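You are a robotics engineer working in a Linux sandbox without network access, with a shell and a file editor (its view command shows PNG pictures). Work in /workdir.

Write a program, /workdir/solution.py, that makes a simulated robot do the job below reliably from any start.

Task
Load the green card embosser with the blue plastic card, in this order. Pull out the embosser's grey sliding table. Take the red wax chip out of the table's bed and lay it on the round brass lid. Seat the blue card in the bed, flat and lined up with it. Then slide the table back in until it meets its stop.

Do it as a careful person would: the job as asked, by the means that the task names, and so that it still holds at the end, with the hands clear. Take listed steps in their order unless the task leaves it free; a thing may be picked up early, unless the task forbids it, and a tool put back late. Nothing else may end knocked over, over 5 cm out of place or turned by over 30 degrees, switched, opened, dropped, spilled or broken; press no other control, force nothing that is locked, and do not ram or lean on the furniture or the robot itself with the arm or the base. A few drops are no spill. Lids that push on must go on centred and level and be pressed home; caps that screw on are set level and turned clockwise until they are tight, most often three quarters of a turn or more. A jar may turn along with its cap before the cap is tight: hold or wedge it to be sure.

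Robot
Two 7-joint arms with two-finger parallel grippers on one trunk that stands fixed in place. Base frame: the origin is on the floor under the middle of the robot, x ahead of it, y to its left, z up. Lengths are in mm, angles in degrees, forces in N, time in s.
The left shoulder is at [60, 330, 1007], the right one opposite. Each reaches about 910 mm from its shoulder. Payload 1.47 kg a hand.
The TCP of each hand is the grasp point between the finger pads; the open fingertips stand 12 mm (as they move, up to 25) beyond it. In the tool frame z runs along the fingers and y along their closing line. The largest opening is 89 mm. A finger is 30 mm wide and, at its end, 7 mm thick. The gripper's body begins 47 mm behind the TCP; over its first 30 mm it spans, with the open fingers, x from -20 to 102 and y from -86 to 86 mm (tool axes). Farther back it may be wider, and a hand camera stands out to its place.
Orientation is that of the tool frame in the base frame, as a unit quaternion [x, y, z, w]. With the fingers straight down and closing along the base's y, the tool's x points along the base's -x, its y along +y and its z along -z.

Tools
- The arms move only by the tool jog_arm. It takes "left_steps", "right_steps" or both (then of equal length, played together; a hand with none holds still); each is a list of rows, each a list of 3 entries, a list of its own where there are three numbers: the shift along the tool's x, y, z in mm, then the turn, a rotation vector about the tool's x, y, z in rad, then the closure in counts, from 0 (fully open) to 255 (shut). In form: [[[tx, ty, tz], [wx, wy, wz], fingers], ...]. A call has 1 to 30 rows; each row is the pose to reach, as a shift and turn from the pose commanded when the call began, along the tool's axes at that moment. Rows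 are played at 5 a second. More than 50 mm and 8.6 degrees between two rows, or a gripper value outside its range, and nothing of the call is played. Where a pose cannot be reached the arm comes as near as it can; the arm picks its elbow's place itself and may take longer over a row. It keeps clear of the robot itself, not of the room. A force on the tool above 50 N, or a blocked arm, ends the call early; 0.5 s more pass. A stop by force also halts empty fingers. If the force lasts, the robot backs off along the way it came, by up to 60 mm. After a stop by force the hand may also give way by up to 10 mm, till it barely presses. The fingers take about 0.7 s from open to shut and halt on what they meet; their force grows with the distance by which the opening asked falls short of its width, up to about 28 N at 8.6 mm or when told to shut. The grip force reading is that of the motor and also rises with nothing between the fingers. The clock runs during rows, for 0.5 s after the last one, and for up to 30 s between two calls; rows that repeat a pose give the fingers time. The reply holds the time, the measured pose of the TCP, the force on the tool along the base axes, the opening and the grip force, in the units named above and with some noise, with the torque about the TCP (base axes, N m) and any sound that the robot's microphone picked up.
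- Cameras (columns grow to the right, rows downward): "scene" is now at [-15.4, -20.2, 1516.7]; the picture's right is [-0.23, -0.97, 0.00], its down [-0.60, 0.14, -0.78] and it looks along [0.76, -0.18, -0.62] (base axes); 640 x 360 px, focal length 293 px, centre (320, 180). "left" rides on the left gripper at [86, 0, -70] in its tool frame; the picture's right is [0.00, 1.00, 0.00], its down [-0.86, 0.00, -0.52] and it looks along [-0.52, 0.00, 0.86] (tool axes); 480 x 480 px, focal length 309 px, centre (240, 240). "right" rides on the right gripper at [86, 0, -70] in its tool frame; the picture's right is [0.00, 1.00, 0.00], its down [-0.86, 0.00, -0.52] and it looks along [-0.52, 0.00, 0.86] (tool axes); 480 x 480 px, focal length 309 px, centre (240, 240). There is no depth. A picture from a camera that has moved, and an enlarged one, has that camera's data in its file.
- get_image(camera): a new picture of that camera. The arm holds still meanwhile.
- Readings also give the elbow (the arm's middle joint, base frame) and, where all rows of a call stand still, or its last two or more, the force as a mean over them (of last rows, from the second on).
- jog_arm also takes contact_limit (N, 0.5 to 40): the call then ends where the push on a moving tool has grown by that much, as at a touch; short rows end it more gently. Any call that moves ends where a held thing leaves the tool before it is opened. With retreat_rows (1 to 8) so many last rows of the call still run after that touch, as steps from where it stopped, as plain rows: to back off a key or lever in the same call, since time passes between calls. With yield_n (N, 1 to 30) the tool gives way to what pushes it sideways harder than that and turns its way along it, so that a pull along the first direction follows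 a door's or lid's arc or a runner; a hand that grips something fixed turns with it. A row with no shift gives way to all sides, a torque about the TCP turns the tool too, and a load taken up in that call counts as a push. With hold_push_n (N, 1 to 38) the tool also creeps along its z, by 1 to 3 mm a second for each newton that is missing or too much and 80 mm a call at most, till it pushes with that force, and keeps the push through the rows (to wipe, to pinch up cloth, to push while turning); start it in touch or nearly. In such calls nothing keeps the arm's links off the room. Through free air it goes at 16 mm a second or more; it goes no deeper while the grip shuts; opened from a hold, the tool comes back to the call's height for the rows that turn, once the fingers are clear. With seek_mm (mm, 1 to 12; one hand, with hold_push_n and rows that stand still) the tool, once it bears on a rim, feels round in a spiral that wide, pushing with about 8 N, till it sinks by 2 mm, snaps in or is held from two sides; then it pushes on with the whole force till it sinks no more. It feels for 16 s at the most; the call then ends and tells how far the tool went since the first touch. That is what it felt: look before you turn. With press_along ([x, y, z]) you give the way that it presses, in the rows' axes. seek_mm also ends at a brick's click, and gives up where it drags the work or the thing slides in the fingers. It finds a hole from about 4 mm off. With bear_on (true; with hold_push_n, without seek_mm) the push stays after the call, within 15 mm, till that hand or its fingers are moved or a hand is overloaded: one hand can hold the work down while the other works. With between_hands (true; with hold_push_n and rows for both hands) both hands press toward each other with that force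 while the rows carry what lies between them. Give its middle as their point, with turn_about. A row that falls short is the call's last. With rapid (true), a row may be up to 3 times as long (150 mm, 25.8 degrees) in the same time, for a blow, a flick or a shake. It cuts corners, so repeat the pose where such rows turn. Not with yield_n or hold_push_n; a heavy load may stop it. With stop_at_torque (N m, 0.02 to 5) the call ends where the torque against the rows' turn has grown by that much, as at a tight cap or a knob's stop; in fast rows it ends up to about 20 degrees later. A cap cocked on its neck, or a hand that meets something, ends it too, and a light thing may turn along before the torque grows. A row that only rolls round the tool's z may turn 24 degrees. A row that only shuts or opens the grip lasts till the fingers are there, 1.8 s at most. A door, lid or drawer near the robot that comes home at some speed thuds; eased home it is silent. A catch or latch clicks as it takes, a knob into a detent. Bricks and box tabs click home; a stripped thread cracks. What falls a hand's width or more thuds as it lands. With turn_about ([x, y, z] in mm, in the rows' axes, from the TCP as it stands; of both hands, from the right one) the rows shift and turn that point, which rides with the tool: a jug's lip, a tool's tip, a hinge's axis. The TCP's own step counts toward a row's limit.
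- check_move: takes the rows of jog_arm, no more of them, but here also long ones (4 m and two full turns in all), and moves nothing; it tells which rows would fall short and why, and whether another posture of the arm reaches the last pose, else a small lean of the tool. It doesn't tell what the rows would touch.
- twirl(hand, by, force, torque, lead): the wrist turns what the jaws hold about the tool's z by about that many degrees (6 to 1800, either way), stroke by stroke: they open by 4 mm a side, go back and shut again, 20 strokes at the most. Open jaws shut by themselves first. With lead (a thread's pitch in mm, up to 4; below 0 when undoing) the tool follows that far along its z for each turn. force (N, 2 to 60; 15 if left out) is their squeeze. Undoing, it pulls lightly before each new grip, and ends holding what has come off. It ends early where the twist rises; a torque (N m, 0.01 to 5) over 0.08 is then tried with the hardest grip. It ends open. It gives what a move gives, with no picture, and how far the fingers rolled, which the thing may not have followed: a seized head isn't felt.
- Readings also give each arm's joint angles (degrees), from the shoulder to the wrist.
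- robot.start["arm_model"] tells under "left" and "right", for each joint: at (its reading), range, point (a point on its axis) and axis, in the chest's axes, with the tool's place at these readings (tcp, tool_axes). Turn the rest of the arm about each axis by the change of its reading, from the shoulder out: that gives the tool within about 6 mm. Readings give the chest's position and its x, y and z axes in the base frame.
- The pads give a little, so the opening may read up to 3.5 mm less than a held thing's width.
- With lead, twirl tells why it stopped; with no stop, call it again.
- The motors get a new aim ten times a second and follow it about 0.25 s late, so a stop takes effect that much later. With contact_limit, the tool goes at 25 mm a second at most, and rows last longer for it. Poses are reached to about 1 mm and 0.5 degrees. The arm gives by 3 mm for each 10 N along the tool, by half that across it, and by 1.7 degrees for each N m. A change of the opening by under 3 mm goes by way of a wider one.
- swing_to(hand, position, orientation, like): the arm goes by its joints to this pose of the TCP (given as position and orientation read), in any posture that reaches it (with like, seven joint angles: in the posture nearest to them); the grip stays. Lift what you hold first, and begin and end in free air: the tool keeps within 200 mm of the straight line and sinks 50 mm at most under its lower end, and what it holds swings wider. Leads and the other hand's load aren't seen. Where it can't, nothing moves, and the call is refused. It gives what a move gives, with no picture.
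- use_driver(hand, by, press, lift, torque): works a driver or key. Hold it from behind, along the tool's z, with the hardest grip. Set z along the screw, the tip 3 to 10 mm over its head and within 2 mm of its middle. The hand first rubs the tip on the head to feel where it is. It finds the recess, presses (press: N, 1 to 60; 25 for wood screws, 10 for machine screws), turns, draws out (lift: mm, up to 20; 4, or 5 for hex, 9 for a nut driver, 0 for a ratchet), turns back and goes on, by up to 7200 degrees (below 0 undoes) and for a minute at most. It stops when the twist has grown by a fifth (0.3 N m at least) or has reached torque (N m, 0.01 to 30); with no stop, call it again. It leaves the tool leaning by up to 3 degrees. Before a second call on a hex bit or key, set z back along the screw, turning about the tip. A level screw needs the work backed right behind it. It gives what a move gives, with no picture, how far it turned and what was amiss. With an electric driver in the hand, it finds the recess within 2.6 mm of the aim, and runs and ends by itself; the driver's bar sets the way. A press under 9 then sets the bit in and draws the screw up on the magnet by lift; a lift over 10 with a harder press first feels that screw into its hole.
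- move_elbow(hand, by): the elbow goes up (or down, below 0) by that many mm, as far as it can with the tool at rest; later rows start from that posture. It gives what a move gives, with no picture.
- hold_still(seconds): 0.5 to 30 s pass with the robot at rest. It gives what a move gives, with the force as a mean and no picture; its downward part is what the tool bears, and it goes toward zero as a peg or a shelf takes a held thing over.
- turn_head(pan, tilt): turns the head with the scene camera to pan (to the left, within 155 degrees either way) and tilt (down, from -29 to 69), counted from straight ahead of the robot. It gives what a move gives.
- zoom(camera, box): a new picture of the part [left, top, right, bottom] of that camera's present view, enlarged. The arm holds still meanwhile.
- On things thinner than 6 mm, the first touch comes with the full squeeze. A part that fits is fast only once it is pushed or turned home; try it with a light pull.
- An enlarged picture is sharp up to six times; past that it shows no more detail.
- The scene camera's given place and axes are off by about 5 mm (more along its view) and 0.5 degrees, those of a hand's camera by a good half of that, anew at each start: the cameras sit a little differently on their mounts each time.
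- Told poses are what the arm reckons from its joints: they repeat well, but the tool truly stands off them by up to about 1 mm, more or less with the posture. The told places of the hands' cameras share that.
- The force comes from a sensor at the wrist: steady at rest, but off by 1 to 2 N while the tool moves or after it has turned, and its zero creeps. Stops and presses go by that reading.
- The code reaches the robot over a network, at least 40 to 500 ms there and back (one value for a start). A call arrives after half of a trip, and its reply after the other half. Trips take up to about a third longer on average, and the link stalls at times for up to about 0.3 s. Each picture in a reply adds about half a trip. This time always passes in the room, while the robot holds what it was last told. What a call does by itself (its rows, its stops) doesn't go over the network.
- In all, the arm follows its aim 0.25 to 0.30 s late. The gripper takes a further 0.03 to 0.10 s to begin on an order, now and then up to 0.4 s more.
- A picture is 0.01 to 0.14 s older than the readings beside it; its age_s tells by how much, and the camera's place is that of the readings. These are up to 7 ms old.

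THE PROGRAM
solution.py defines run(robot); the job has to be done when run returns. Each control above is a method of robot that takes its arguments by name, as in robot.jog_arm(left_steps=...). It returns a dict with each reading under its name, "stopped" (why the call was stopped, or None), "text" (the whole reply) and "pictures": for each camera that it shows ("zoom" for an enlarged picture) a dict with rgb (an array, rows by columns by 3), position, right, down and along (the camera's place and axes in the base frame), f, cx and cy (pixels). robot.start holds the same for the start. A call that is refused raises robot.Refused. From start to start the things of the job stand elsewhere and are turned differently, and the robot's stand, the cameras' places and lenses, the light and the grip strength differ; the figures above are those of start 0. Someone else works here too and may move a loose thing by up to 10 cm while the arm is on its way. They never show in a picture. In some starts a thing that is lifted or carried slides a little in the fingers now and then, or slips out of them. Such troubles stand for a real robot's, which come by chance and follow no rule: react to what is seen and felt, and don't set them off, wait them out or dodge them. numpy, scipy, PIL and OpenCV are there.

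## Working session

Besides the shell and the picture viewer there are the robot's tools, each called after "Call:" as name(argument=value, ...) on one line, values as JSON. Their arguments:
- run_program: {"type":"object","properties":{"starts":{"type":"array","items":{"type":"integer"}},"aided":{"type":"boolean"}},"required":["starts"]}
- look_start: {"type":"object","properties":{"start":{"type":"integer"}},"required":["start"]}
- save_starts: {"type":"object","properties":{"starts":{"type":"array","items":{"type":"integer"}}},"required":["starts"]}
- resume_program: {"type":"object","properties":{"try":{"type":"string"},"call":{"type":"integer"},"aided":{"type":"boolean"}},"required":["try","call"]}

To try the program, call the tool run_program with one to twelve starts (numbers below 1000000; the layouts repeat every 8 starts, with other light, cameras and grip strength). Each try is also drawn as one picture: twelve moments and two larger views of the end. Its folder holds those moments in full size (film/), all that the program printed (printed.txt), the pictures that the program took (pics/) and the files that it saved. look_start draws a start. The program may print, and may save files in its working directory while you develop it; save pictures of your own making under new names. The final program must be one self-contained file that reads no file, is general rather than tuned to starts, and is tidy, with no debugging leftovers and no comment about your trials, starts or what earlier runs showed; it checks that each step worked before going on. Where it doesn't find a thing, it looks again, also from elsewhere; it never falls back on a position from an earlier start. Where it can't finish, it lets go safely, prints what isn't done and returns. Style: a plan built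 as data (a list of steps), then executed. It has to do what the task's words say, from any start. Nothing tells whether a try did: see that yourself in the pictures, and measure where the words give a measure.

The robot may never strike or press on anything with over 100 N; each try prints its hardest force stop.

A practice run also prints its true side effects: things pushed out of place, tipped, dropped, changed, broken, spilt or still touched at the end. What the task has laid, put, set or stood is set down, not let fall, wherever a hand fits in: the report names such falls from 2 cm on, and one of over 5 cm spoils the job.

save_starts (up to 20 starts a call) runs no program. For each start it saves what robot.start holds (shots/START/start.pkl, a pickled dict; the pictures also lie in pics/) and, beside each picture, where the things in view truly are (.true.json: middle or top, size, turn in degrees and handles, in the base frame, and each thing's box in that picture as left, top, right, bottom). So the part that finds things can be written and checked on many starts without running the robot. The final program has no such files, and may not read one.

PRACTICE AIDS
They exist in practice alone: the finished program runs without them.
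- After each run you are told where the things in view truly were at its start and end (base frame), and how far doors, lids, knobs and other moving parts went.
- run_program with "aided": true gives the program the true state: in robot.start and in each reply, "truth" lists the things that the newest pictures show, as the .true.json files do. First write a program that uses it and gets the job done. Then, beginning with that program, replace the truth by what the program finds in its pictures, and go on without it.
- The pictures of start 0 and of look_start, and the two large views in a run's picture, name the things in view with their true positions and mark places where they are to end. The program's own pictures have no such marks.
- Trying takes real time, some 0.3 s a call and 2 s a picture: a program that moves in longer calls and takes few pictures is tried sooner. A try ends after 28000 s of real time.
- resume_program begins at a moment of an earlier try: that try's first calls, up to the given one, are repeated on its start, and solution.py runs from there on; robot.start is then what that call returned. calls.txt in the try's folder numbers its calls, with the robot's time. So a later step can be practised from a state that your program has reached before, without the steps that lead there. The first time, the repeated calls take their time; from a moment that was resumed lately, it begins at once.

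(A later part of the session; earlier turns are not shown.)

View /workdir/m_slips027.png

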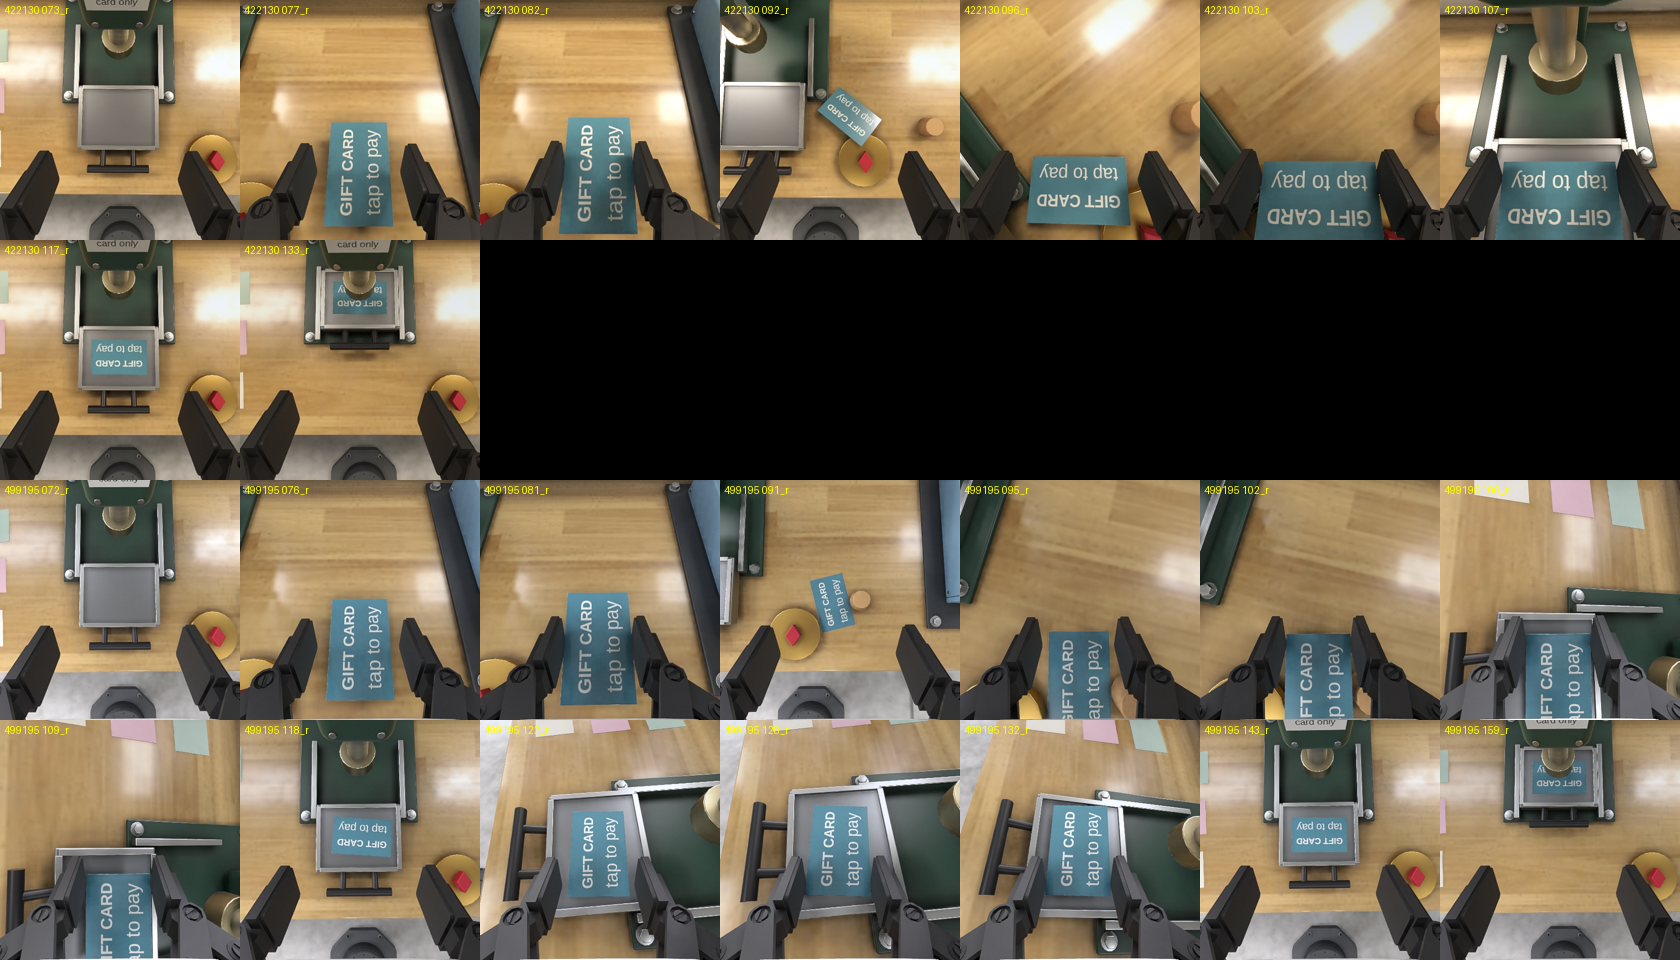

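View /workdir/m_ends.png

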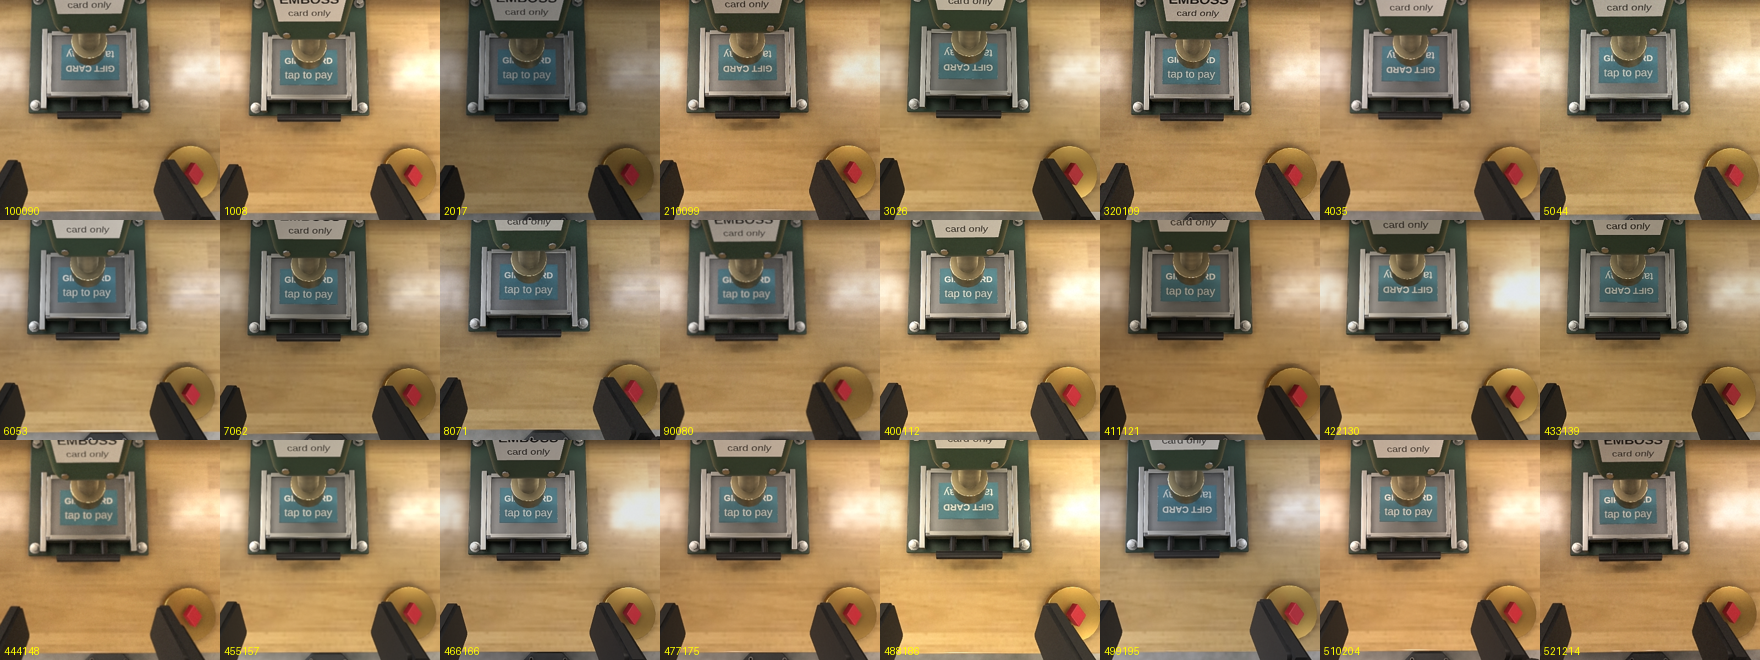

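Call:
run_program(starts=[600,601,602,603,604,605,606,607,777002,777003,777008,777015])

```text
start 600: the program ran to its end; ended at 190 s after 87 calls; force stops 0; side effects: none; picture: runs/028_start600/film.png
truly, at the start (base frame, mm): card embosser table middle [815.0, 170.0, 917.0], slid to 0.0 (shut 0.0, open 95.0); dye chip middle [820.0, 170.0, 930.0], turned 0.0 degrees; brass lid middle [660.0, 20.0, 905.0], turned 0.0 degrees; prepaid gift card middle [710.0, -80.0, 924.0], turned 0.0 degrees; card embosser bed top [820.0, 170.0, 924.0], turned -90.0 degrees
truly, at the end (base frame, mm): card embosser table middle [815.0, 170.0, 917.0], slid to -0.0 (shut 0.0, open 95.0); dye chip middle [661.0, 23.0, 917.0], turned 0.0 degrees; brass lid middle [660.0, 20.0, 905.0], turned 0.0 degrees; prepaid gift card middle [820.0, 170.0, 924.0], turned -90.0 degrees; card embosser bed top [820.0, 170.0, 924.0], turned -90.0 degrees; blank gift card middle [670.0, 410.0, 900.0], turned -86.0 degrees; jar labeller crank middle [736.0, -428.0, 978.0], turned to 0.0 degrees (shut 0.0, open 360.0); jar labeller chuck middle [770.0, -300.0, 957.0], turned to 0.0 degrees (shut 0.0, open 360.0); blank gift card middle [760.0, 410.0, 900.0], turned -86.0 degrees
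truly, parts that move: card embosser table slides from 0 (shut) to 95 (open) mm: 0 at the start, 0 to 95 on the way, -0 at the end; jar labeller crank turns from 0 (shut) to 360 (open) degrees: 0 at the start, 0 to 0 on the way, 0 at the end; jar labeller chuck turns from 0 (shut) to 360 (open) degrees: 0 at the start, 0 to 0 on the way, 0 at the end; card embosser ram slides from 0 (shut) to 35 (open) mm: 0 at the start, 0 to 0 on the way, 0 at the end; card embosser lever turns from 0 (shut) to 60 (open) degrees: -0 at the start, -0 to -0 on the way, -0 at the end; card cupboard drawer slides from 0 (shut) to 234 (open) mm: 0 at the start, 0 to 0 on the way, 0 at the end; foil press power switch turns from -22 (shut) to 22 (open) degrees: -22 at the start, -22 to -22 on the way, -22 at the end; jar labeller wheel turns from 0 (shut) to 360 (open) degrees: -0 at the start, -0 to -0 on the way, -0 at the end
Done: the chip lies on the lid, the card is seated and the table is at its stop.

start 601: the program ran to its end; ended at 183 s after 85 calls; force stops 0; side effects: none; picture: runs/028_start601/film.png
truly, at the start (base frame, mm): card embosser table middle [765.0, 120.0, 917.0], slid to 0.0 (shut 0.0, open 95.0); dye chip middle [770.0, 120.0, 930.0], turned 0.0 degrees; brass lid middle [610.0, -30.0, 905.0], turned 0.0 degrees; prepaid gift card middle [660.0, -130.0, 924.0], turned 0.0 degrees; card embosser bed top [770.0, 120.0, 924.0], turned -90.0 degrees; cork stopper middle [660.0, -130.0, 912.0], turned 0.0 degrees; blank gift card middle [620.0, 360.0, 900.0], turned -86.0 degrees; card embosser lever middle [769.0, 78.0, 1154.0], turned to -0.0 degrees (shut 0.0, open 60.0)
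truly, at the end (base frame, mm): card embosser table middle [765.0, 120.0, 917.0], slid to -0.0 (shut 0.0, open 95.0); dye chip middle [611.0, -30.0, 917.0], turned -1.0 degrees; brass lid middle [610.0, -30.0, 905.0], turned 0.0 degrees; prepaid gift card middle [769.0, 120.0, 924.0], turned -90.0 degrees; card embosser bed top [770.0, 120.0, 924.0], turned -90.0 degrees; blank gift card middle [620.0, 360.0, 900.0], turned -86.0 degrees; jar labeller crank middle [686.0, -478.0, 978.0], turned to 0.0 degrees (shut 0.0, open 360.0); jar labeller chuck middle [720.0, -350.0, 957.0], turned to 0.0 degrees (shut 0.0, open 360.0); blank gift card middle [710.0, 360.0, 900.0], turned -86.0 degrees; foil press power switch middle [716.0, 508.0, 936.0], turned to -22.0 degrees (shut -22.0, open 22.0); foil press lever middle [749.0, 598.0, 1154.0], turned to -0.0 degrees (shut 0.0, open 60.0); jar labeller wheel middle [795.0, -350.0, 1000.0], turned to -0.0 degrees (shut 0.0, open 360.0); cork stopper middle [660.0, -130.0, 912.0], turned 0.0 degrees
truly, parts that move: card embosser table slides from 0 (shut) to 95 (open) mm: 0 at the start, 0 to 95 on the way, -0 at the end; card embosser lever turns from 0 (shut) to 60 (open) degrees: -0 at the start, -0 to -0 on the way, -0 at the end; jar labeller crank turns from 0 (shut) to 360 (open) degrees: 0 at the start, 0 to 0 on the way, 0 at the end; jar labeller chuck turns from 0 (shut) to 360 (open) degrees: 0 at the start, 0 to 0 on the way, 0 at the end; jar labeller wheel turns from 0 (shut) to 360 (open) degrees: -0 at the start, -0 to -0 on the way, -0 at the end; jar labeller fork slides from 0 (shut) to 8 (open) mm: -0 at the start, -0 to -0 on the way, -0 at the end; foil press power switch turns from -22 (shut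) to 22 (open) degrees: -22 at the start, -22 to -22 on the way, -22 at the end; foil press lever turns from 0 (shut) to 60 (open) degrees: -0 at the start, -0 to -0 on the way, -0 at the end
Done: the chip lies on the lid, the card is seated and the table is at its stop.

start 602: the program ran to its end; ended at 202 s after 90 calls; force stops 0; side effects: none; picture: runs/028_start602/film.png
truly, at the start (base frame, mm): card embosser table middle [865.0, 20.0, 917.0], slid to 0.0 (shut 0.0, open 95.0); dye chip middle [870.0, 20.0, 930.0], turned 0.0 degrees; brass lid middle [710.0, -130.0, 905.0], turned 0.0 degrees; prepaid gift card middle [760.0, -230.0, 924.0], turned 0.0 degrees; card embosser bed top [870.0, 20.0, 924.0], turned -90.0 degrees; blank gift card middle [720.0, 260.0, 900.0], turned -86.0 degrees
truly, at the end (base frame, mm): card embosser table middle [865.0, 20.0, 917.0], slid to 0.0 (shut 0.0, open 95.0); dye chip middle [711.0, -128.0, 917.0], turned 1.0 degrees; brass lid middle [710.0, -130.0, 905.0], turned 0.0 degrees; prepaid gift card middle [873.0, 19.0, 924.0], turned 90.0 degrees; card embosser bed top [870.0, 20.0, 924.0], turned -90.0 degrees; blank gift card middle [720.0, 260.0, 900.0], turned -86.0 degrees
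truly, parts that move: card embosser table slides from 0 (shut) to 95 (open) mm: 0 at the start, 0 to 95 on the way, 0 at the end; card embosser ram slides from 0 (shut) to 35 (open) mm: 0 at the start, 0 to 0 on the way, 0 at the end; card embosser lever turns from 0 (shut) to 60 (open) degrees: -0 at the start, -0 to -0 on the way, -0 at the end; card cupboard drawer slides from 0 (shut) to 234 (open) mm: 0 at the start, 0 to 0 on the way, 0 at the end; foil press power switch turns from -22 (shut) to 22 (open) degrees: -22 at the start, -22 to -22 on the way, -22 at the end; jar labeller chuck turns from 0 (shut) to 360 (open) degrees: 0 at the start, 0 to 0 on the way, 0 at the end; jar labeller wheel turns from 0 (shut) to 360 (open) degrees: -0 at the start, -0 to -0 on the way, -0 at the end; jar labeller fork slides from 0 (shut) to 8 (open) mm: -0 at the start, -0 to -0 on the way, -0 at the end
Done: the chip lies on the lid, the card is seated and the table is at its stop.

start 603: the program ran to its end; ended at 216 s after 94 calls; force stops 0; side effects: none; picture: runs/028_start603/film.png
truly, at the start (base frame, mm): card embosser table middle [865.0, 20.0, 917.0], slid to 0.0 (shut 0.0, open 95.0); dye chip middle [870.0, 20.0, 930.0], turned 0.0 degrees; brass lid middle [710.0, -130.0, 905.0], turned 0.0 degrees; prepaid gift card middle [760.0, -230.0, 924.0], turned 0.0 degrees; card embosser bed top [870.0, 20.0, 924.0], turned -90.0 degrees; blank gift card middle [720.0, 260.0, 900.0], turned -86.0 degrees
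truly, at the end (base frame, mm): card embosser table middle [865.0, 20.0, 917.0], slid to 0.0 (shut 0.0, open 95.0); dye chip middle [710.0, -130.0, 917.0], turned 1.0 degrees; brass lid middle [710.0, -130.0, 905.0], turned 0.0 degrees; prepaid gift card middle [872.0, 19.0, 924.0], turned 90.0 degrees; card embosser bed top [870.0, 20.0, 924.0], turned -90.0 degrees; blank gift card middle [720.0, 260.0, 900.0], turned -86.0 degrees
truly, parts that move: card embosser table slides from 0 (shut) to 95 (open) mm: 0 at the start, 0 to 95 on the way, 0 at the end; card embosser ram slides from 0 (shut) to 35 (open) mm: 0 at the start, 0 to 0 on the way, 0 at the end; card embosser lever turns from 0 (shut) to 60 (open) degrees: -0 at the start, -0 to -0 on the way, -0 at the end; card cupboard drawer slides from 0 (shut) to 234 (open) mm: 0 at the start, 0 to 0 on the way, 0 at the end; foil press power switch turns from -22 (shut) to 22 (open) degrees: -22 at the start, -22 to -22 on the way, -22 at the end; jar labeller chuck turns from 0 (shut) to 360 (open) degrees: 0 at the start, 0 to 0 on the way, 0 at the end; jar labeller wheel turns from 0 (shut) to 360 (open) degrees: -0 at the start, -0 to -0 on the way, -0 at the end; jar labeller fork slides from 0 (shut) to 8 (open) mm: -0 at the start, -0 to -0 on the way, -0 at the end
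Done: the chip lies on the lid, the card is seated and the table is at its stop.

start 604: the program ran to its end; ended at 208 s after 88 calls; force stops 0; side effects: none; picture: runs/028_start604/film.png
truly, at the start (base frame, mm): card embosser table middle [765.0, 120.0, 917.0], slid to 0.0 (shut 0.0, open 95.0); dye chip middle [770.0, 120.0, 930.0], turned 0.0 degrees; brass lid middle [610.0, -30.0, 905.0], turned 0.0 degrees; prepaid gift card middle [660.0, -130.0, 924.0], turned 0.0 degrees; card embosser bed top [770.0, 120.0, 924.0], turned -90.0 degrees; card embosser lever middle [769.0, 78.0, 1154.0], turned to -0.0 degrees (shut 0.0, open 60.0)
truly, at the end (base frame, mm): card embosser table middle [765.0, 120.0, 917.0], slid to 0.0 (shut 0.0, open 95.0); dye chip middle [611.0, -28.0, 917.0], turned 1.0 degrees; brass lid middle [610.0, -30.0, 905.0], turned 0.0 degrees; prepaid gift card middle [770.0, 120.0, 924.0], turned -90.0 degrees; card embosser bed top [770.0, 120.0, 924.0], turned -90.0 degrees; blank gift card middle [620.0, 360.0, 900.0], turned -86.0 degrees; jar labeller crank middle [686.0, -478.0, 978.0], turned to 0.0 degrees (shut 0.0, open 360.0); jar labeller chuck middle [720.0, -350.0, 957.0], turned to 0.0 degrees (shut 0.0, open 360.0); blank gift card middle [710.0, 360.0, 900.0], turned -86.0 degrees; foil press power switch middle [716.0, 508.0, 936.0], turned to -22.0 degrees (shut -22.0, open 22.0); foil press lever middle [749.0, 598.0, 1154.0], turned to -0.0 degrees (shut 0.0, open 60.0); jar labeller wheel middle [795.0, -350.0, 1000.0], turned to -0.0 degrees (shut 0.0, open 360.0); cork stopper middle [660.0, -130.0, 912.0], turned 0.0 degrees
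truly, parts that move: card embosser table slides from 0 (shut) to 95 (open) mm: 0 at the start, 0 to 95 on the way, 0 at the end; card embosser lever turns from 0 (shut) to 60 (open) degrees: -0 at the start, -0 to -0 on the way, -0 at the end; foil press lever turns from 0 (shut) to 60 (open) degrees: -0 at the start, -0 to -0 on the way, -0 at the end; jar labeller crank turns from 0 (shut) to 360 (open) degrees: 0 at the start, 0 to 0 on the way, 0 at the end; jar labeller chuck turns from 0 (shut) to 360 (open) degrees: 0 at the start, 0 to 0 on the way, 0 at the end; jar labeller wheel turns from 0 (shut) to 360 (open) degrees: -0 at the start, -0 to -0 on the way, -0 at the end; jar labeller fork slides from 0 (shut) to 8 (open) mm: -0 at the start, -0 to -0 on the way, -0 at the end; foil press power switch turns from -22 (shut) to 22 (open) degrees: -22 at the start, -22 to -22 on the way, -22 at the end
Done: the chip lies on the lid, the card is seated and the table is at its stop.

start 605: the program ran to its end; ended at 193 s after 84 calls; force stops 0; side effects: none; picture: runs/028_start605/film.png
truly, at the start (base frame, mm): card embosser table middle [765.0, 120.0, 917.0], slid to 0.0 (shut 0.0, open 95.0); dye chip middle [770.0, 120.0, 930.0], turned 0.0 degrees; brass lid middle [610.0, -30.0, 905.0], turned 0.0 degrees; prepaid gift card middle [660.0, -130.0, 924.0], turned 0.0 degrees; card embosser bed top [770.0, 120.0, 924.0], turned -90.0 degrees; cork stopper middle [660.0, -130.0, 912.0], turned 0.0 degrees; card embosser lever middle [769.0, 78.0, 1154.0], turned to -0.0 degrees (shut 0.0, open 60.0); blank gift card middle [620.0, 360.0, 900.0], turned -86.0 degrees
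truly, at the end (base frame, mm): card embosser table middle [765.0, 120.0, 917.0], slid to -0.0 (shut 0.0, open 95.0); dye chip middle [610.0, -32.0, 917.0], turned -1.0 degrees; brass lid middle [610.0, -30.0, 905.0], turned 0.0 degrees; prepaid gift card middle [769.0, 119.0, 924.0], turned -91.0 degrees; card embosser bed top [770.0, 120.0, 924.0], turned -90.0 degrees; blank gift card middle [620.0, 360.0, 900.0], turned -86.0 degrees; jar labeller crank middle [686.0, -478.0, 978.0], turned to 0.0 degrees (shut 0.0, open 360.0); jar labeller chuck middle [720.0, -350.0, 957.0], turned to 0.0 degrees (shut 0.0, open 360.0); blank gift card middle [710.0, 360.0, 900.0], turned -86.0 degrees; foil press power switch middle [716.0, 508.0, 936.0], turned to -22.0 degrees (shut -22.0, open 22.0); foil press lever middle [749.0, 598.0, 1154.0], turned to -0.0 degrees (shut 0.0, open 60.0); jar labeller wheel middle [795.0, -350.0, 1000.0], turned to -0.0 degrees (shut 0.0, open 360.0); cork stopper middle [660.0, -130.0, 912.0], turned 0.0 degrees
truly, parts that move: card embosser table slides from 0 (shut) to 95 (open) mm: 0 at the start, 0 to 95 on the way, -0 at the end; card embosser lever turns from 0 (shut) to 60 (open) degrees: -0 at the start, -0 to -0 on the way, -0 at the end; foil press lever turns from 0 (shut) to 60 (open) degrees: -0 at the start, -0 to -0 on the way, -0 at the end; jar labeller crank turns from 0 (shut) to 360 (open) degrees: 0 at the start, 0 to 0 on the way, 0 at the end; jar labeller chuck turns from 0 (shut) to 360 (open) degrees: 0 at the start, 0 to 0 on the way, 0 at the end; jar labeller wheel turns from 0 (shut) to 360 (open) degrees: -0 at the start, -0 to -0 on the way, -0 at the end; foil press power switch turns from -22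 (shut) to 22 (open) degrees: -22 at the start, -22 to -22 on the way, -22 at the end; card embosser ram slides from 0 (shut) to 35 (open) mm: 0 at the start, 0 to 0 on the way, 0 at the end
Done: the chip lies on the lid, the card is seated and the table is at its stop.

start 606: the program ran to its end; ended at 194 s after 89 calls; force stops 0; side effects: none; picture: runs/028_start606/film.png
truly, at the start (base frame, mm): card embosser table middle [765.0, 120.0, 917.0], slid to 0.0 (shut 0.0, open 95.0); dye chip middle [770.0, 120.0, 930.0], turned 0.0 degrees; brass lid middle [610.0, -30.0, 905.0], turned 0.0 degrees; prepaid gift card middle [660.0, -130.0, 924.0], turned 0.0 degrees; card embosser bed top [770.0, 120.0, 924.0], turned -90.0 degrees; card embosser lever middle [769.0, 78.0, 1154.0], turned to -0.0 degrees (shut 0.0, open 60.0)
truly, at the end (base frame, mm): card embosser table middle [765.0, 120.0, 917.0], slid to -0.0 (shut 0.0, open 95.0); dye chip middle [611.0, -30.0, 917.0], turned -2.0 degrees; brass lid middle [610.0, -30.0, 905.0], turned 0.0 degrees; prepaid gift card middle [771.0, 119.0, 924.0], turned -90.0 degrees; card embosser bed top [770.0, 120.0, 924.0], turned -90.0 degrees; blank gift card middle [620.0, 360.0, 900.0], turned -86.0 degrees; jar labeller crank middle [686.0, -478.0, 978.0], turned to 0.0 degrees (shut 0.0, open 360.0); jar labeller chuck middle [720.0, -350.0, 957.0], turned to 0.0 degrees (shut 0.0, open 360.0); blank gift card middle [710.0, 360.0, 900.0], turned -86.0 degrees; foil press power switch middle [716.0, 508.0, 936.0], turned to -22.0 degrees (shut -22.0, open 22.0); foil press lever middle [749.0, 598.0, 1154.0], turned to -0.0 degrees (shut 0.0, open 60.0); jar labeller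 wheel middle [795.0, -350.0, 1000.0], turned to -0.0 degrees (shut 0.0, open 360.0); cork stopper middle [660.0, -130.0, 912.0], turned 0.0 degrees
truly, parts that move: card embosser table slides from 0 (shut) to 95 (open) mm: 0 at the start, 0 to 95 on the way, -0 at the end; card embosser lever turns from 0 (shut) to 60 (open) degrees: -0 at the start, -0 to -0 on the way, -0 at the end; foil press lever turns from 0 (shut) to 60 (open) degrees: -0 at the start, -0 to -0 on the way, -0 at the end; jar labeller crank turns from 0 (shut) to 360 (open) degrees: 0 at the start, 0 to 0 on the way, 0 at the end; jar labeller chuck turns from 0 (shut) to 360 (open) degrees: 0 at the start, 0 to 0 on the way, 0 at the end; jar labeller wheel turns from 0 (shut) to 360 (open) degrees: -0 at the start, -0 to -0 on the way, -0 at the end; foil press power switch turns from -22 (shut) to 22 (open) degrees: -22 at the start, -22 to -22 on the way, -22 at the end; card embosser ram slides from 0 (shut) to 35 (open) mm: 0 at the start, 0 to 0 on the way, 0 at the end
Done: the chip lies on the lid, the card is seated and the table is at its stop.

start 607: the program ran to its end; ended at 195 s after 87 calls; force stops 0; side effects: none; picture: runs/028_start607/film.png
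truly, at the start (base frame, mm): card embosser table middle [765.0, 120.0, 917.0], slid to 0.0 (shut 0.0, open 95.0); dye chip middle [770.0, 120.0, 930.0], turned 0.0 degrees; brass lid middle [610.0, -30.0, 905.0], turned 0.0 degrees; prepaid gift card middle [660.0, -130.0, 924.0], turned 0.0 degrees; card embosser bed top [770.0, 120.0, 924.0], turned -90.0 degrees; card embosser lever middle [769.0, 78.0, 1154.0], turned to -0.0 degrees (shut 0.0, open 60.0); blank gift card middle [620.0, 360.0, 900.0], turned -86.0 degrees
truly, at the end (base frame, mm): card embosser table middle [765.0, 120.0, 917.0], slid to 0.0 (shut 0.0, open 95.0); dye chip middle [611.0, -30.0, 917.0], turned 0.0 degrees; brass lid middle [610.0, -30.0, 905.0], turned 0.0 degrees; prepaid gift card middle [771.0, 121.0, 924.0], turned -90.0 degrees; card embosser bed top [770.0, 120.0, 924.0], turned -90.0 degrees; blank gift card middle [620.0, 360.0, 900.0], turned -86.0 degrees; jar labeller crank middle [686.0, -478.0, 978.0], turned to 0.0 degrees (shut 0.0, open 360.0); jar labeller chuck middle [720.0, -350.0, 957.0], turned to 0.0 degrees (shut 0.0, open 360.0); blank gift card middle [710.0, 360.0, 900.0], turned -86.0 degrees; foil press power switch middle [716.0, 508.0, 936.0], turned to -22.0 degrees (shut -22.0, open 22.0); foil press lever middle [749.0, 598.0, 1154.0], turned to -0.0 degrees (shut 0.0, open 60.0); jar labeller wheel middle [795.0, -350.0, 1000.0], turned to -0.0 degrees (shut 0.0, open 360.0); cork stopper middle [660.0, -130.0, 912.0], turned 0.0 degrees
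truly, parts that move: card embosser table slides from 0 (shut) to 95 (open) mm: 0 at the start, 0 to 95 on the way, 0 at the end; card embosser lever turns from 0 (shut) to 60 (open) degrees: -0 at the start, -0 to -0 on the way, -0 at the end; foil press power switch turns from -22 (shut) to 22 (open) degrees: -22 at the start, -22 to -22 on the way, -22 at the end; foil press lever turns from 0 (shut) to 60 (open) degrees: -0 at the start, -0 to -0 on the way, -0 at the end; jar labeller crank turns from 0 (shut) to 360 (open) degrees: 0 at the start, 0 to 0 on the way, 0 at the end; jar labeller chuck turns from 0 (shut) to 360 (open) degrees: 0 at the start, 0 to 0 on the way, 0 at the end; jar labeller wheel turns from 0 (shut) to 360 (open) degrees: -0 at the start, -0 to -0 on the way, -0 at the end; card embosser ram slides from 0 (shut) to 35 (open) mm: 0 at the start, 0 to 0 on the way, 0 at the end
Done: the chip lies on the lid, the card is seated and the table is at its stop.

start 777002: the program ran to its end; ended at 275 s after 109 calls; force stops 0; side effects: none; picture: runs/028_start777002/film.png
truly, at the start (base frame, mm): card embosser table middle [865.0, 20.0, 917.0], slid to 0.0 (shut 0.0, open 95.0); dye chip middle [870.0, 20.0, 930.0], turned 0.0 degrees; brass lid middle [710.0, -130.0, 905.0], turned 0.0 degrees; prepaid gift card middle [760.0, -230.0, 924.0], turned 0.0 degrees; card embosser bed top [870.0, 20.0, 924.0], turned -90.0 degrees
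truly, at the end (base frame, mm): card embosser table middle [865.0, 20.0, 917.0], slid to -0.0 (shut 0.0, open 95.0); dye chip middle [710.0, -130.0, 917.0], turned 0.0 degrees; brass lid middle [710.0, -130.0, 905.0], turned 0.0 degrees; prepaid gift card middle [872.0, 20.0, 924.0], turned 90.0 degrees; card embosser bed top [870.0, 20.0, 924.0], turned -90.0 degrees; blank gift card middle [720.0, 260.0, 900.0], turned -86.0 degrees
truly, parts that move: card embosser table slides from 0 (shut) to 95 (open) mm: 0 at the start, 0 to 95 on the way, -0 at the end; card embosser ram slides from 0 (shut) to 35 (open) mm: 0 at the start, 0 to 0 on the way, 0 at the end; card embosser lever turns from 0 (shut) to 60 (open) degrees: -0 at the start, -0 to -0 on the way, -0 at the end; card cupboard drawer slides from 0 (shut) to 234 (open) mm: 0 at the start, 0 to 0 on the way, 0 at the end; foil press power switch turns from -22 (shut) to 22 (open) degrees: -22 at the start, -22 to -22 on the way, -22 at the end; jar labeller chuck turns from 0 (shut) to 360 (open) degrees: 0 at the start, 0 to 0 on the way, 0 at the end; jar labeller wheel turns from 0 (shut) to 360 (open) degrees: -0 at the start, -0 to -0 on the way, -0 at the end; jar labeller roller slides from 0 (shut) to 30 (open) mm: 0 at the start, 0 to 0 on the way, 0 at the end
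seat the card in the bed: the card is no longer between the fingers
Done: the chip lies on the lid, the card is seated and the table is at its stop.

start 777003: the program ran to its end; ended at 230 s after 89 calls; force stops 0; side effects: none; picture: runs/028_start777003/film.png
truly, at the start (base frame, mm): card embosser table middle [865.0, 20.0, 917.0], slid to 0.0 (shut 0.0, open 95.0); dye chip middle [870.0, 20.0, 930.0], turned 0.0 degrees; brass lid middle [710.0, -130.0, 905.0], turned 0.0 degrees; prepaid gift card middle [760.0, -230.0, 924.0], turned 0.0 degrees; card embosser bed top [870.0, 20.0, 924.0], turned -90.0 degrees
truly, at the end (base frame, mm): card embosser table middle [865.0, 20.0, 917.0], slid to -0.0 (shut 0.0, open 95.0); dye chip middle [709.0, -129.0, 917.0], turned -1.0 degrees; brass lid middle [710.0, -130.0, 905.0], turned 0.0 degrees; prepaid gift card middle [871.0, 21.0, 924.0], turned 90.0 degrees; card embosser bed top [870.0, 20.0, 924.0], turned -90.0 degrees; blank gift card middle [720.0, 260.0, 900.0], turned -86.0 degrees
truly, parts that move: card embosser table slides from 0 (shut) to 95 (open) mm: 0 at the start, 0 to 95 on the way, -0 at the end; card embosser ram slides from 0 (shut) to 35 (open) mm: 0 at the start, 0 to 0 on the way, 0 at the end; card embosser lever turns from 0 (shut) to 60 (open) degrees: -0 at the start, -0 to -0 on the way, -0 at the end; card cupboard drawer slides from 0 (shut) to 234 (open) mm: 0 at the start, 0 to 0 on the way, 0 at the end; foil press power switch turns from -22 (shut) to 22 (open) degrees: -22 at the start, -22 to -22 on the way, -22 at the end; jar labeller chuck turns from 0 (shut) to 360 (open) degrees: 0 at the start, 0 to 0 on the way, 0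 at the end; jar labeller wheel turns from 0 (shut) to 360 (open) degrees: -0 at the start, -0 to -0 on the way, -0 at the end; jar labeller roller slides from 0 (shut) to 30 (open) mm: 0 at the start, 0 to 0 on the way, 0 at the end
Done: the chip lies on the lid, the card is seated and the table is at its stop.

start 777008: the program ran to its end; ended at 246 s after 100 calls; force stops 0; side effects: none; picture: runs/028_start777008/film.png
truly, at the start (base frame, mm): card embosser table middle [815.0, 170.0, 917.0], slid to 0.0 (shut 0.0, open 95.0); dye chip middle [820.0, 170.0, 930.0], turned 0.0 degrees; brass lid middle [660.0, 20.0, 905.0], turned 0.0 degrees; prepaid gift card middle [710.0, -80.0, 924.0], turned 0.0 degrees; card embosser bed top [820.0, 170.0, 924.0], turned -90.0 degrees
truly, at the end (base frame, mm): card embosser table middle [815.0, 170.0, 917.0], slid to -0.0 (shut 0.0, open 95.0); dye chip middle [661.0, 19.0, 917.0], turned -58.0 degrees; brass lid middle [660.0, 20.0, 905.0], turned 0.0 degrees; prepaid gift card middle [819.0, 170.0, 924.0], turned -90.0 degrees; card embosser bed top [820.0, 170.0, 924.0], turned -90.0 degrees; blank gift card middle [670.0, 410.0, 900.0], turned -86.0 degrees; jar labeller crank middle [736.0, -428.0, 978.0], turned to 0.0 degrees (shut 0.0, open 360.0); jar labeller chuck middle [770.0, -300.0, 957.0], turned to 0.0 degrees (shut 0.0, open 360.0); blank gift card middle [760.0, 410.0, 900.0], turned -86.0 degrees
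truly, parts that move: card embosser table slides from 0 (shut) to 95 (open) mm: 0 at the start, 0 to 95 on the way, -0 at the end; jar labeller crank turns from 0 (shut) to 360 (open) degrees: 0 at the start, 0 to 0 on the way, 0 at the end; jar labeller chuck turns from 0 (shut) to 360 (open) degrees: 0 at the start, 0 to 0 on the way, 0 at the end; card embosser ram slides from 0 (shut) to 35 (open) mm: 0 at the start, 0 to 0 on the way, 0 at the end; card embosser lever turns from 0 (shut) to 60 (open) degrees: -0 at the start, -0 to -0 on the way, -0 at the end; card cupboard drawer slides from 0 (shut) to 234 (open) mm: 0 at the start, 0 to 0 on the way, 0 at the end; foil press power switch turns from -22 (shut) to 22 (open) degrees: -22 at the start, -22 to -22 on the way, -22 at the end; jar labeller wheel turns from 0 (shut) to 360 (open) degrees: -0 at the start, -0 to -0 on the way, -0 at the end
lay the chip on the lid: the chip is no longer between the fingers
Done: the chip lies on the lid, the card is seated and the table is at its stop.

start 777015: the program ran to its end; ended at 200 s after 86 calls; force stops 0; side effects: none; picture: runs/028_start777015/film.png
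truly, at the start (base frame, mm): card embosser table middle [765.0, 120.0, 917.0], slid to 0.0 (shut 0.0, open 95.0); dye chip middle [770.0, 120.0, 930.0], turned 0.0 degrees; brass lid middle [610.0, -30.0, 905.0], turned 0.0 degrees; prepaid gift card middle [660.0, -130.0, 924.0], turned 0.0 degrees; card embosser bed top [770.0, 120.0, 924.0], turned -90.0 degrees; card embosser lever middle [769.0, 78.0, 1154.0], turned to -0.0 degrees (shut 0.0, open 60.0); blank gift card middle [620.0, 360.0, 900.0], turned -86.0 degrees
truly, at the end (base frame, mm): card embosser table middle [765.0, 120.0, 917.0], slid to -0.0 (shut 0.0, open 95.0); dye chip middle [610.0, -30.0, 917.0], turned 0.0 degrees; brass lid middle [610.0, -30.0, 905.0], turned 0.0 degrees; prepaid gift card middle [770.0, 120.0, 924.0], turned -90.0 degrees; card embosser bed top [770.0, 120.0, 924.0], turned -90.0 degrees; blank gift card middle [620.0, 360.0, 900.0], turned -86.0 degrees; jar labeller crank middle [686.0, -478.0, 978.0], turned to 0.0 degrees (shut 0.0, open 360.0); jar labeller chuck middle [720.0, -350.0, 957.0], turned to 0.0 degrees (shut 0.0, open 360.0); blank gift card middle [710.0, 360.0, 900.0], turned -86.0 degrees; foil press power switch middle [716.0, 508.0, 936.0], turned to -22.0 degrees (shut -22.0, open 22.0); foil press lever middle [749.0, 598.0, 1154.0], turned to -0.0 degrees (shut 0.0, open 60.0); jar labeller wheel middle [795.0, -350.0, 1000.0], turned to -0.0 degrees (shut 0.0, open 360.0); cork stopper middle [660.0, -130.0, 912.0], turned 0.0 degrees
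truly, parts that move: card embosser table slides from 0 (shut) to 95 (open) mm: 0 at the start, 0 to 95 on the way, -0 at the end; card embosser lever turns from 0 (shut) to 60 (open) degrees: -0 at the start, -0 to -0 on the way, -0 at the end; foil press power switch turns from -22 (shut) to 22 (open) degrees: -22 at the start, -22 to -22 on the way, -22 at the end; foil press lever turns from 0 (shut) to 60 (open) degrees: -0 at the start, -0 to -0 on the way, -0 at the end; jar labeller crank turns from 0 (shut) to 360 (open) degrees: 0 at the start, 0 to 0 on the way, 0 at the end; jar labeller chuck turns from 0 (shut) to 360 (open) degrees: 0 at the start, 0 to 0 on the way, 0 at the end; jar labeller wheel turns from 0 (shut) to 360 (open) degrees: -0 at the start, -0 to -0 on the way, -0 at the end; card embosser ram slides from 0 (shut) to 35 (open) mm: 0 at the start, 0 to 0 on the way, 0 at the end
Done: the chip lies on the lid, the card is seated and the table is at its stop.
```

```bash
cd /workdir && md5sum solution.py runs/028_start600/solution.py && grep -l "no longer" runs/02[678]_*/printed.txt | xargs grep -c "no longer"; cat runs/02[678]_*/printed.txt | sort | uniq -c; python - <<'E'
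from PIL import Image, ImageDraw
import glob,os
S=200
ims=[]
def hand(d): return [f for f in sorted(glob.glob(d+'/pics/*.png')) if f.endswith(('left.png','right.png'))]
for s,sl in (('777002',slice(-8,None)),('777008',slice(-11,-3))):
    for f in hand(f'runs/028_start{s}')[sl]:
        t=Image.open(f).convert('RGB').resize((S,S)); ImageDraw.Draw(t).text((4,4),f'{s} {os.path.basename(f)[:5]}',fill=(255,255,0)); ims.append(t)
for d in sorted(glob.glob('runs/028_*')):
    t=Image.open(hand(d)[-1]).convert('RGB').crop((80,0,480,400)).resize((S,S)); ImageDraw.Draw(t).text((4,185),d[14:],fill=(255,255,0)); ims.append(t)
im=Image.new('RGB',(8*S,4*S))
for k,t in enumerate(ims): im.paste(t,(k%8*S,k//8*S))
im.save('m_028.png')
E
```

```text
954d84a78043f3f294f455b2e8bacce3  solution.py
954d84a78043f3f294f455b2e8bacce3  runs/028_start600/solution.py
runs/026_start5044/printed.txt:1
runs/026_start7062/printed.txt:1
runs/026_start90080/printed.txt:1
runs/027_start422130/printed.txt:1
runs/027_start499195/printed.txt:2
runs/028_start777002/printed.txt:1
runs/028_start777008/printed.txt:1
     36 Done: the chip lies on the lid, the card is seated and the table is at its stop.
      3 lay the chip on the lid: the chip is no longer between the fingers
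      5 seat the card in the bed: the card is no longer between the fingers
```

View /workdir/m_028.png

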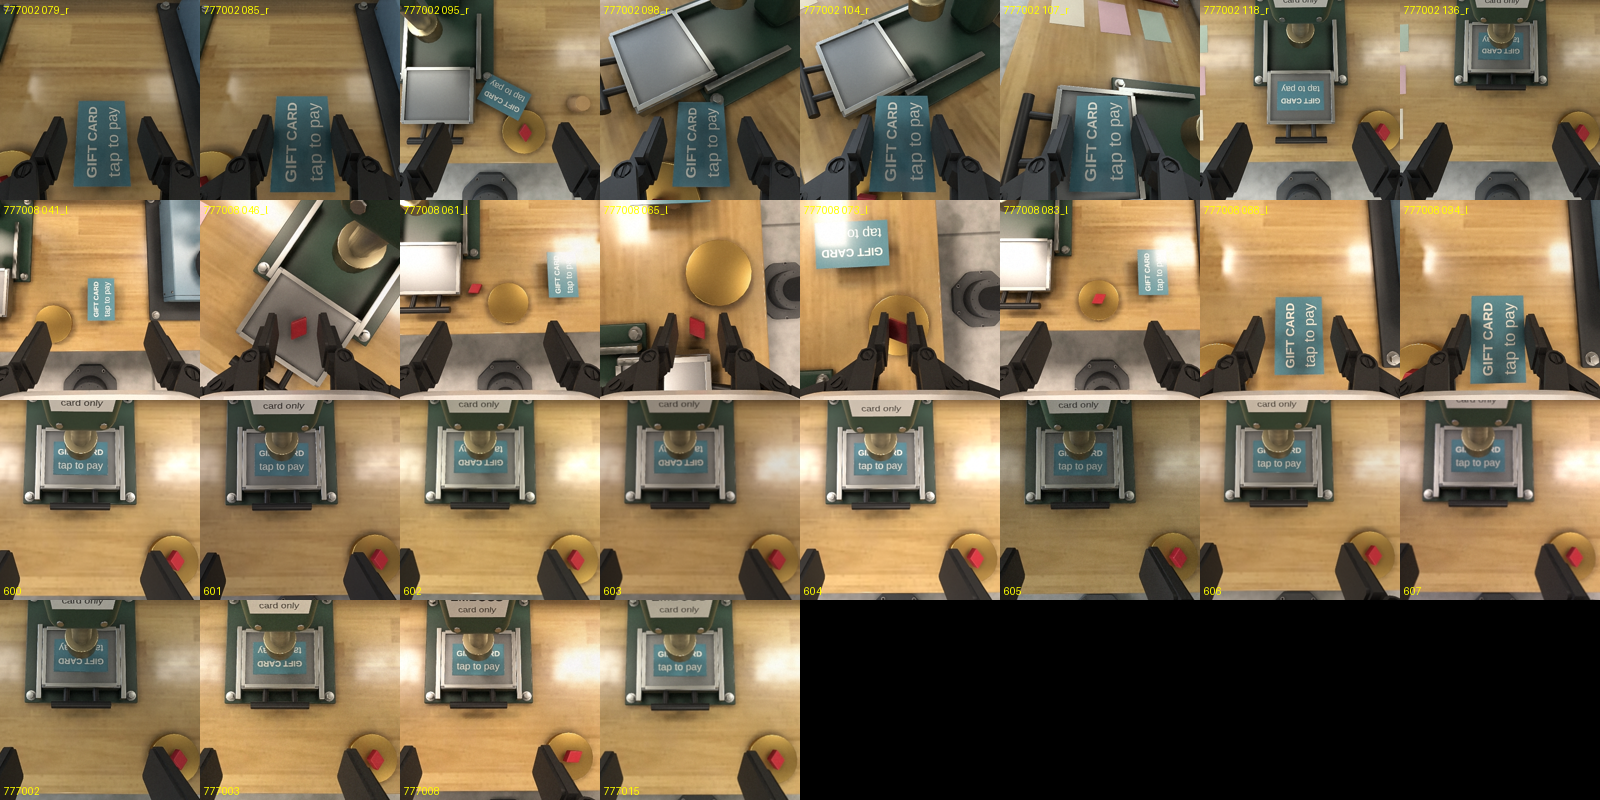

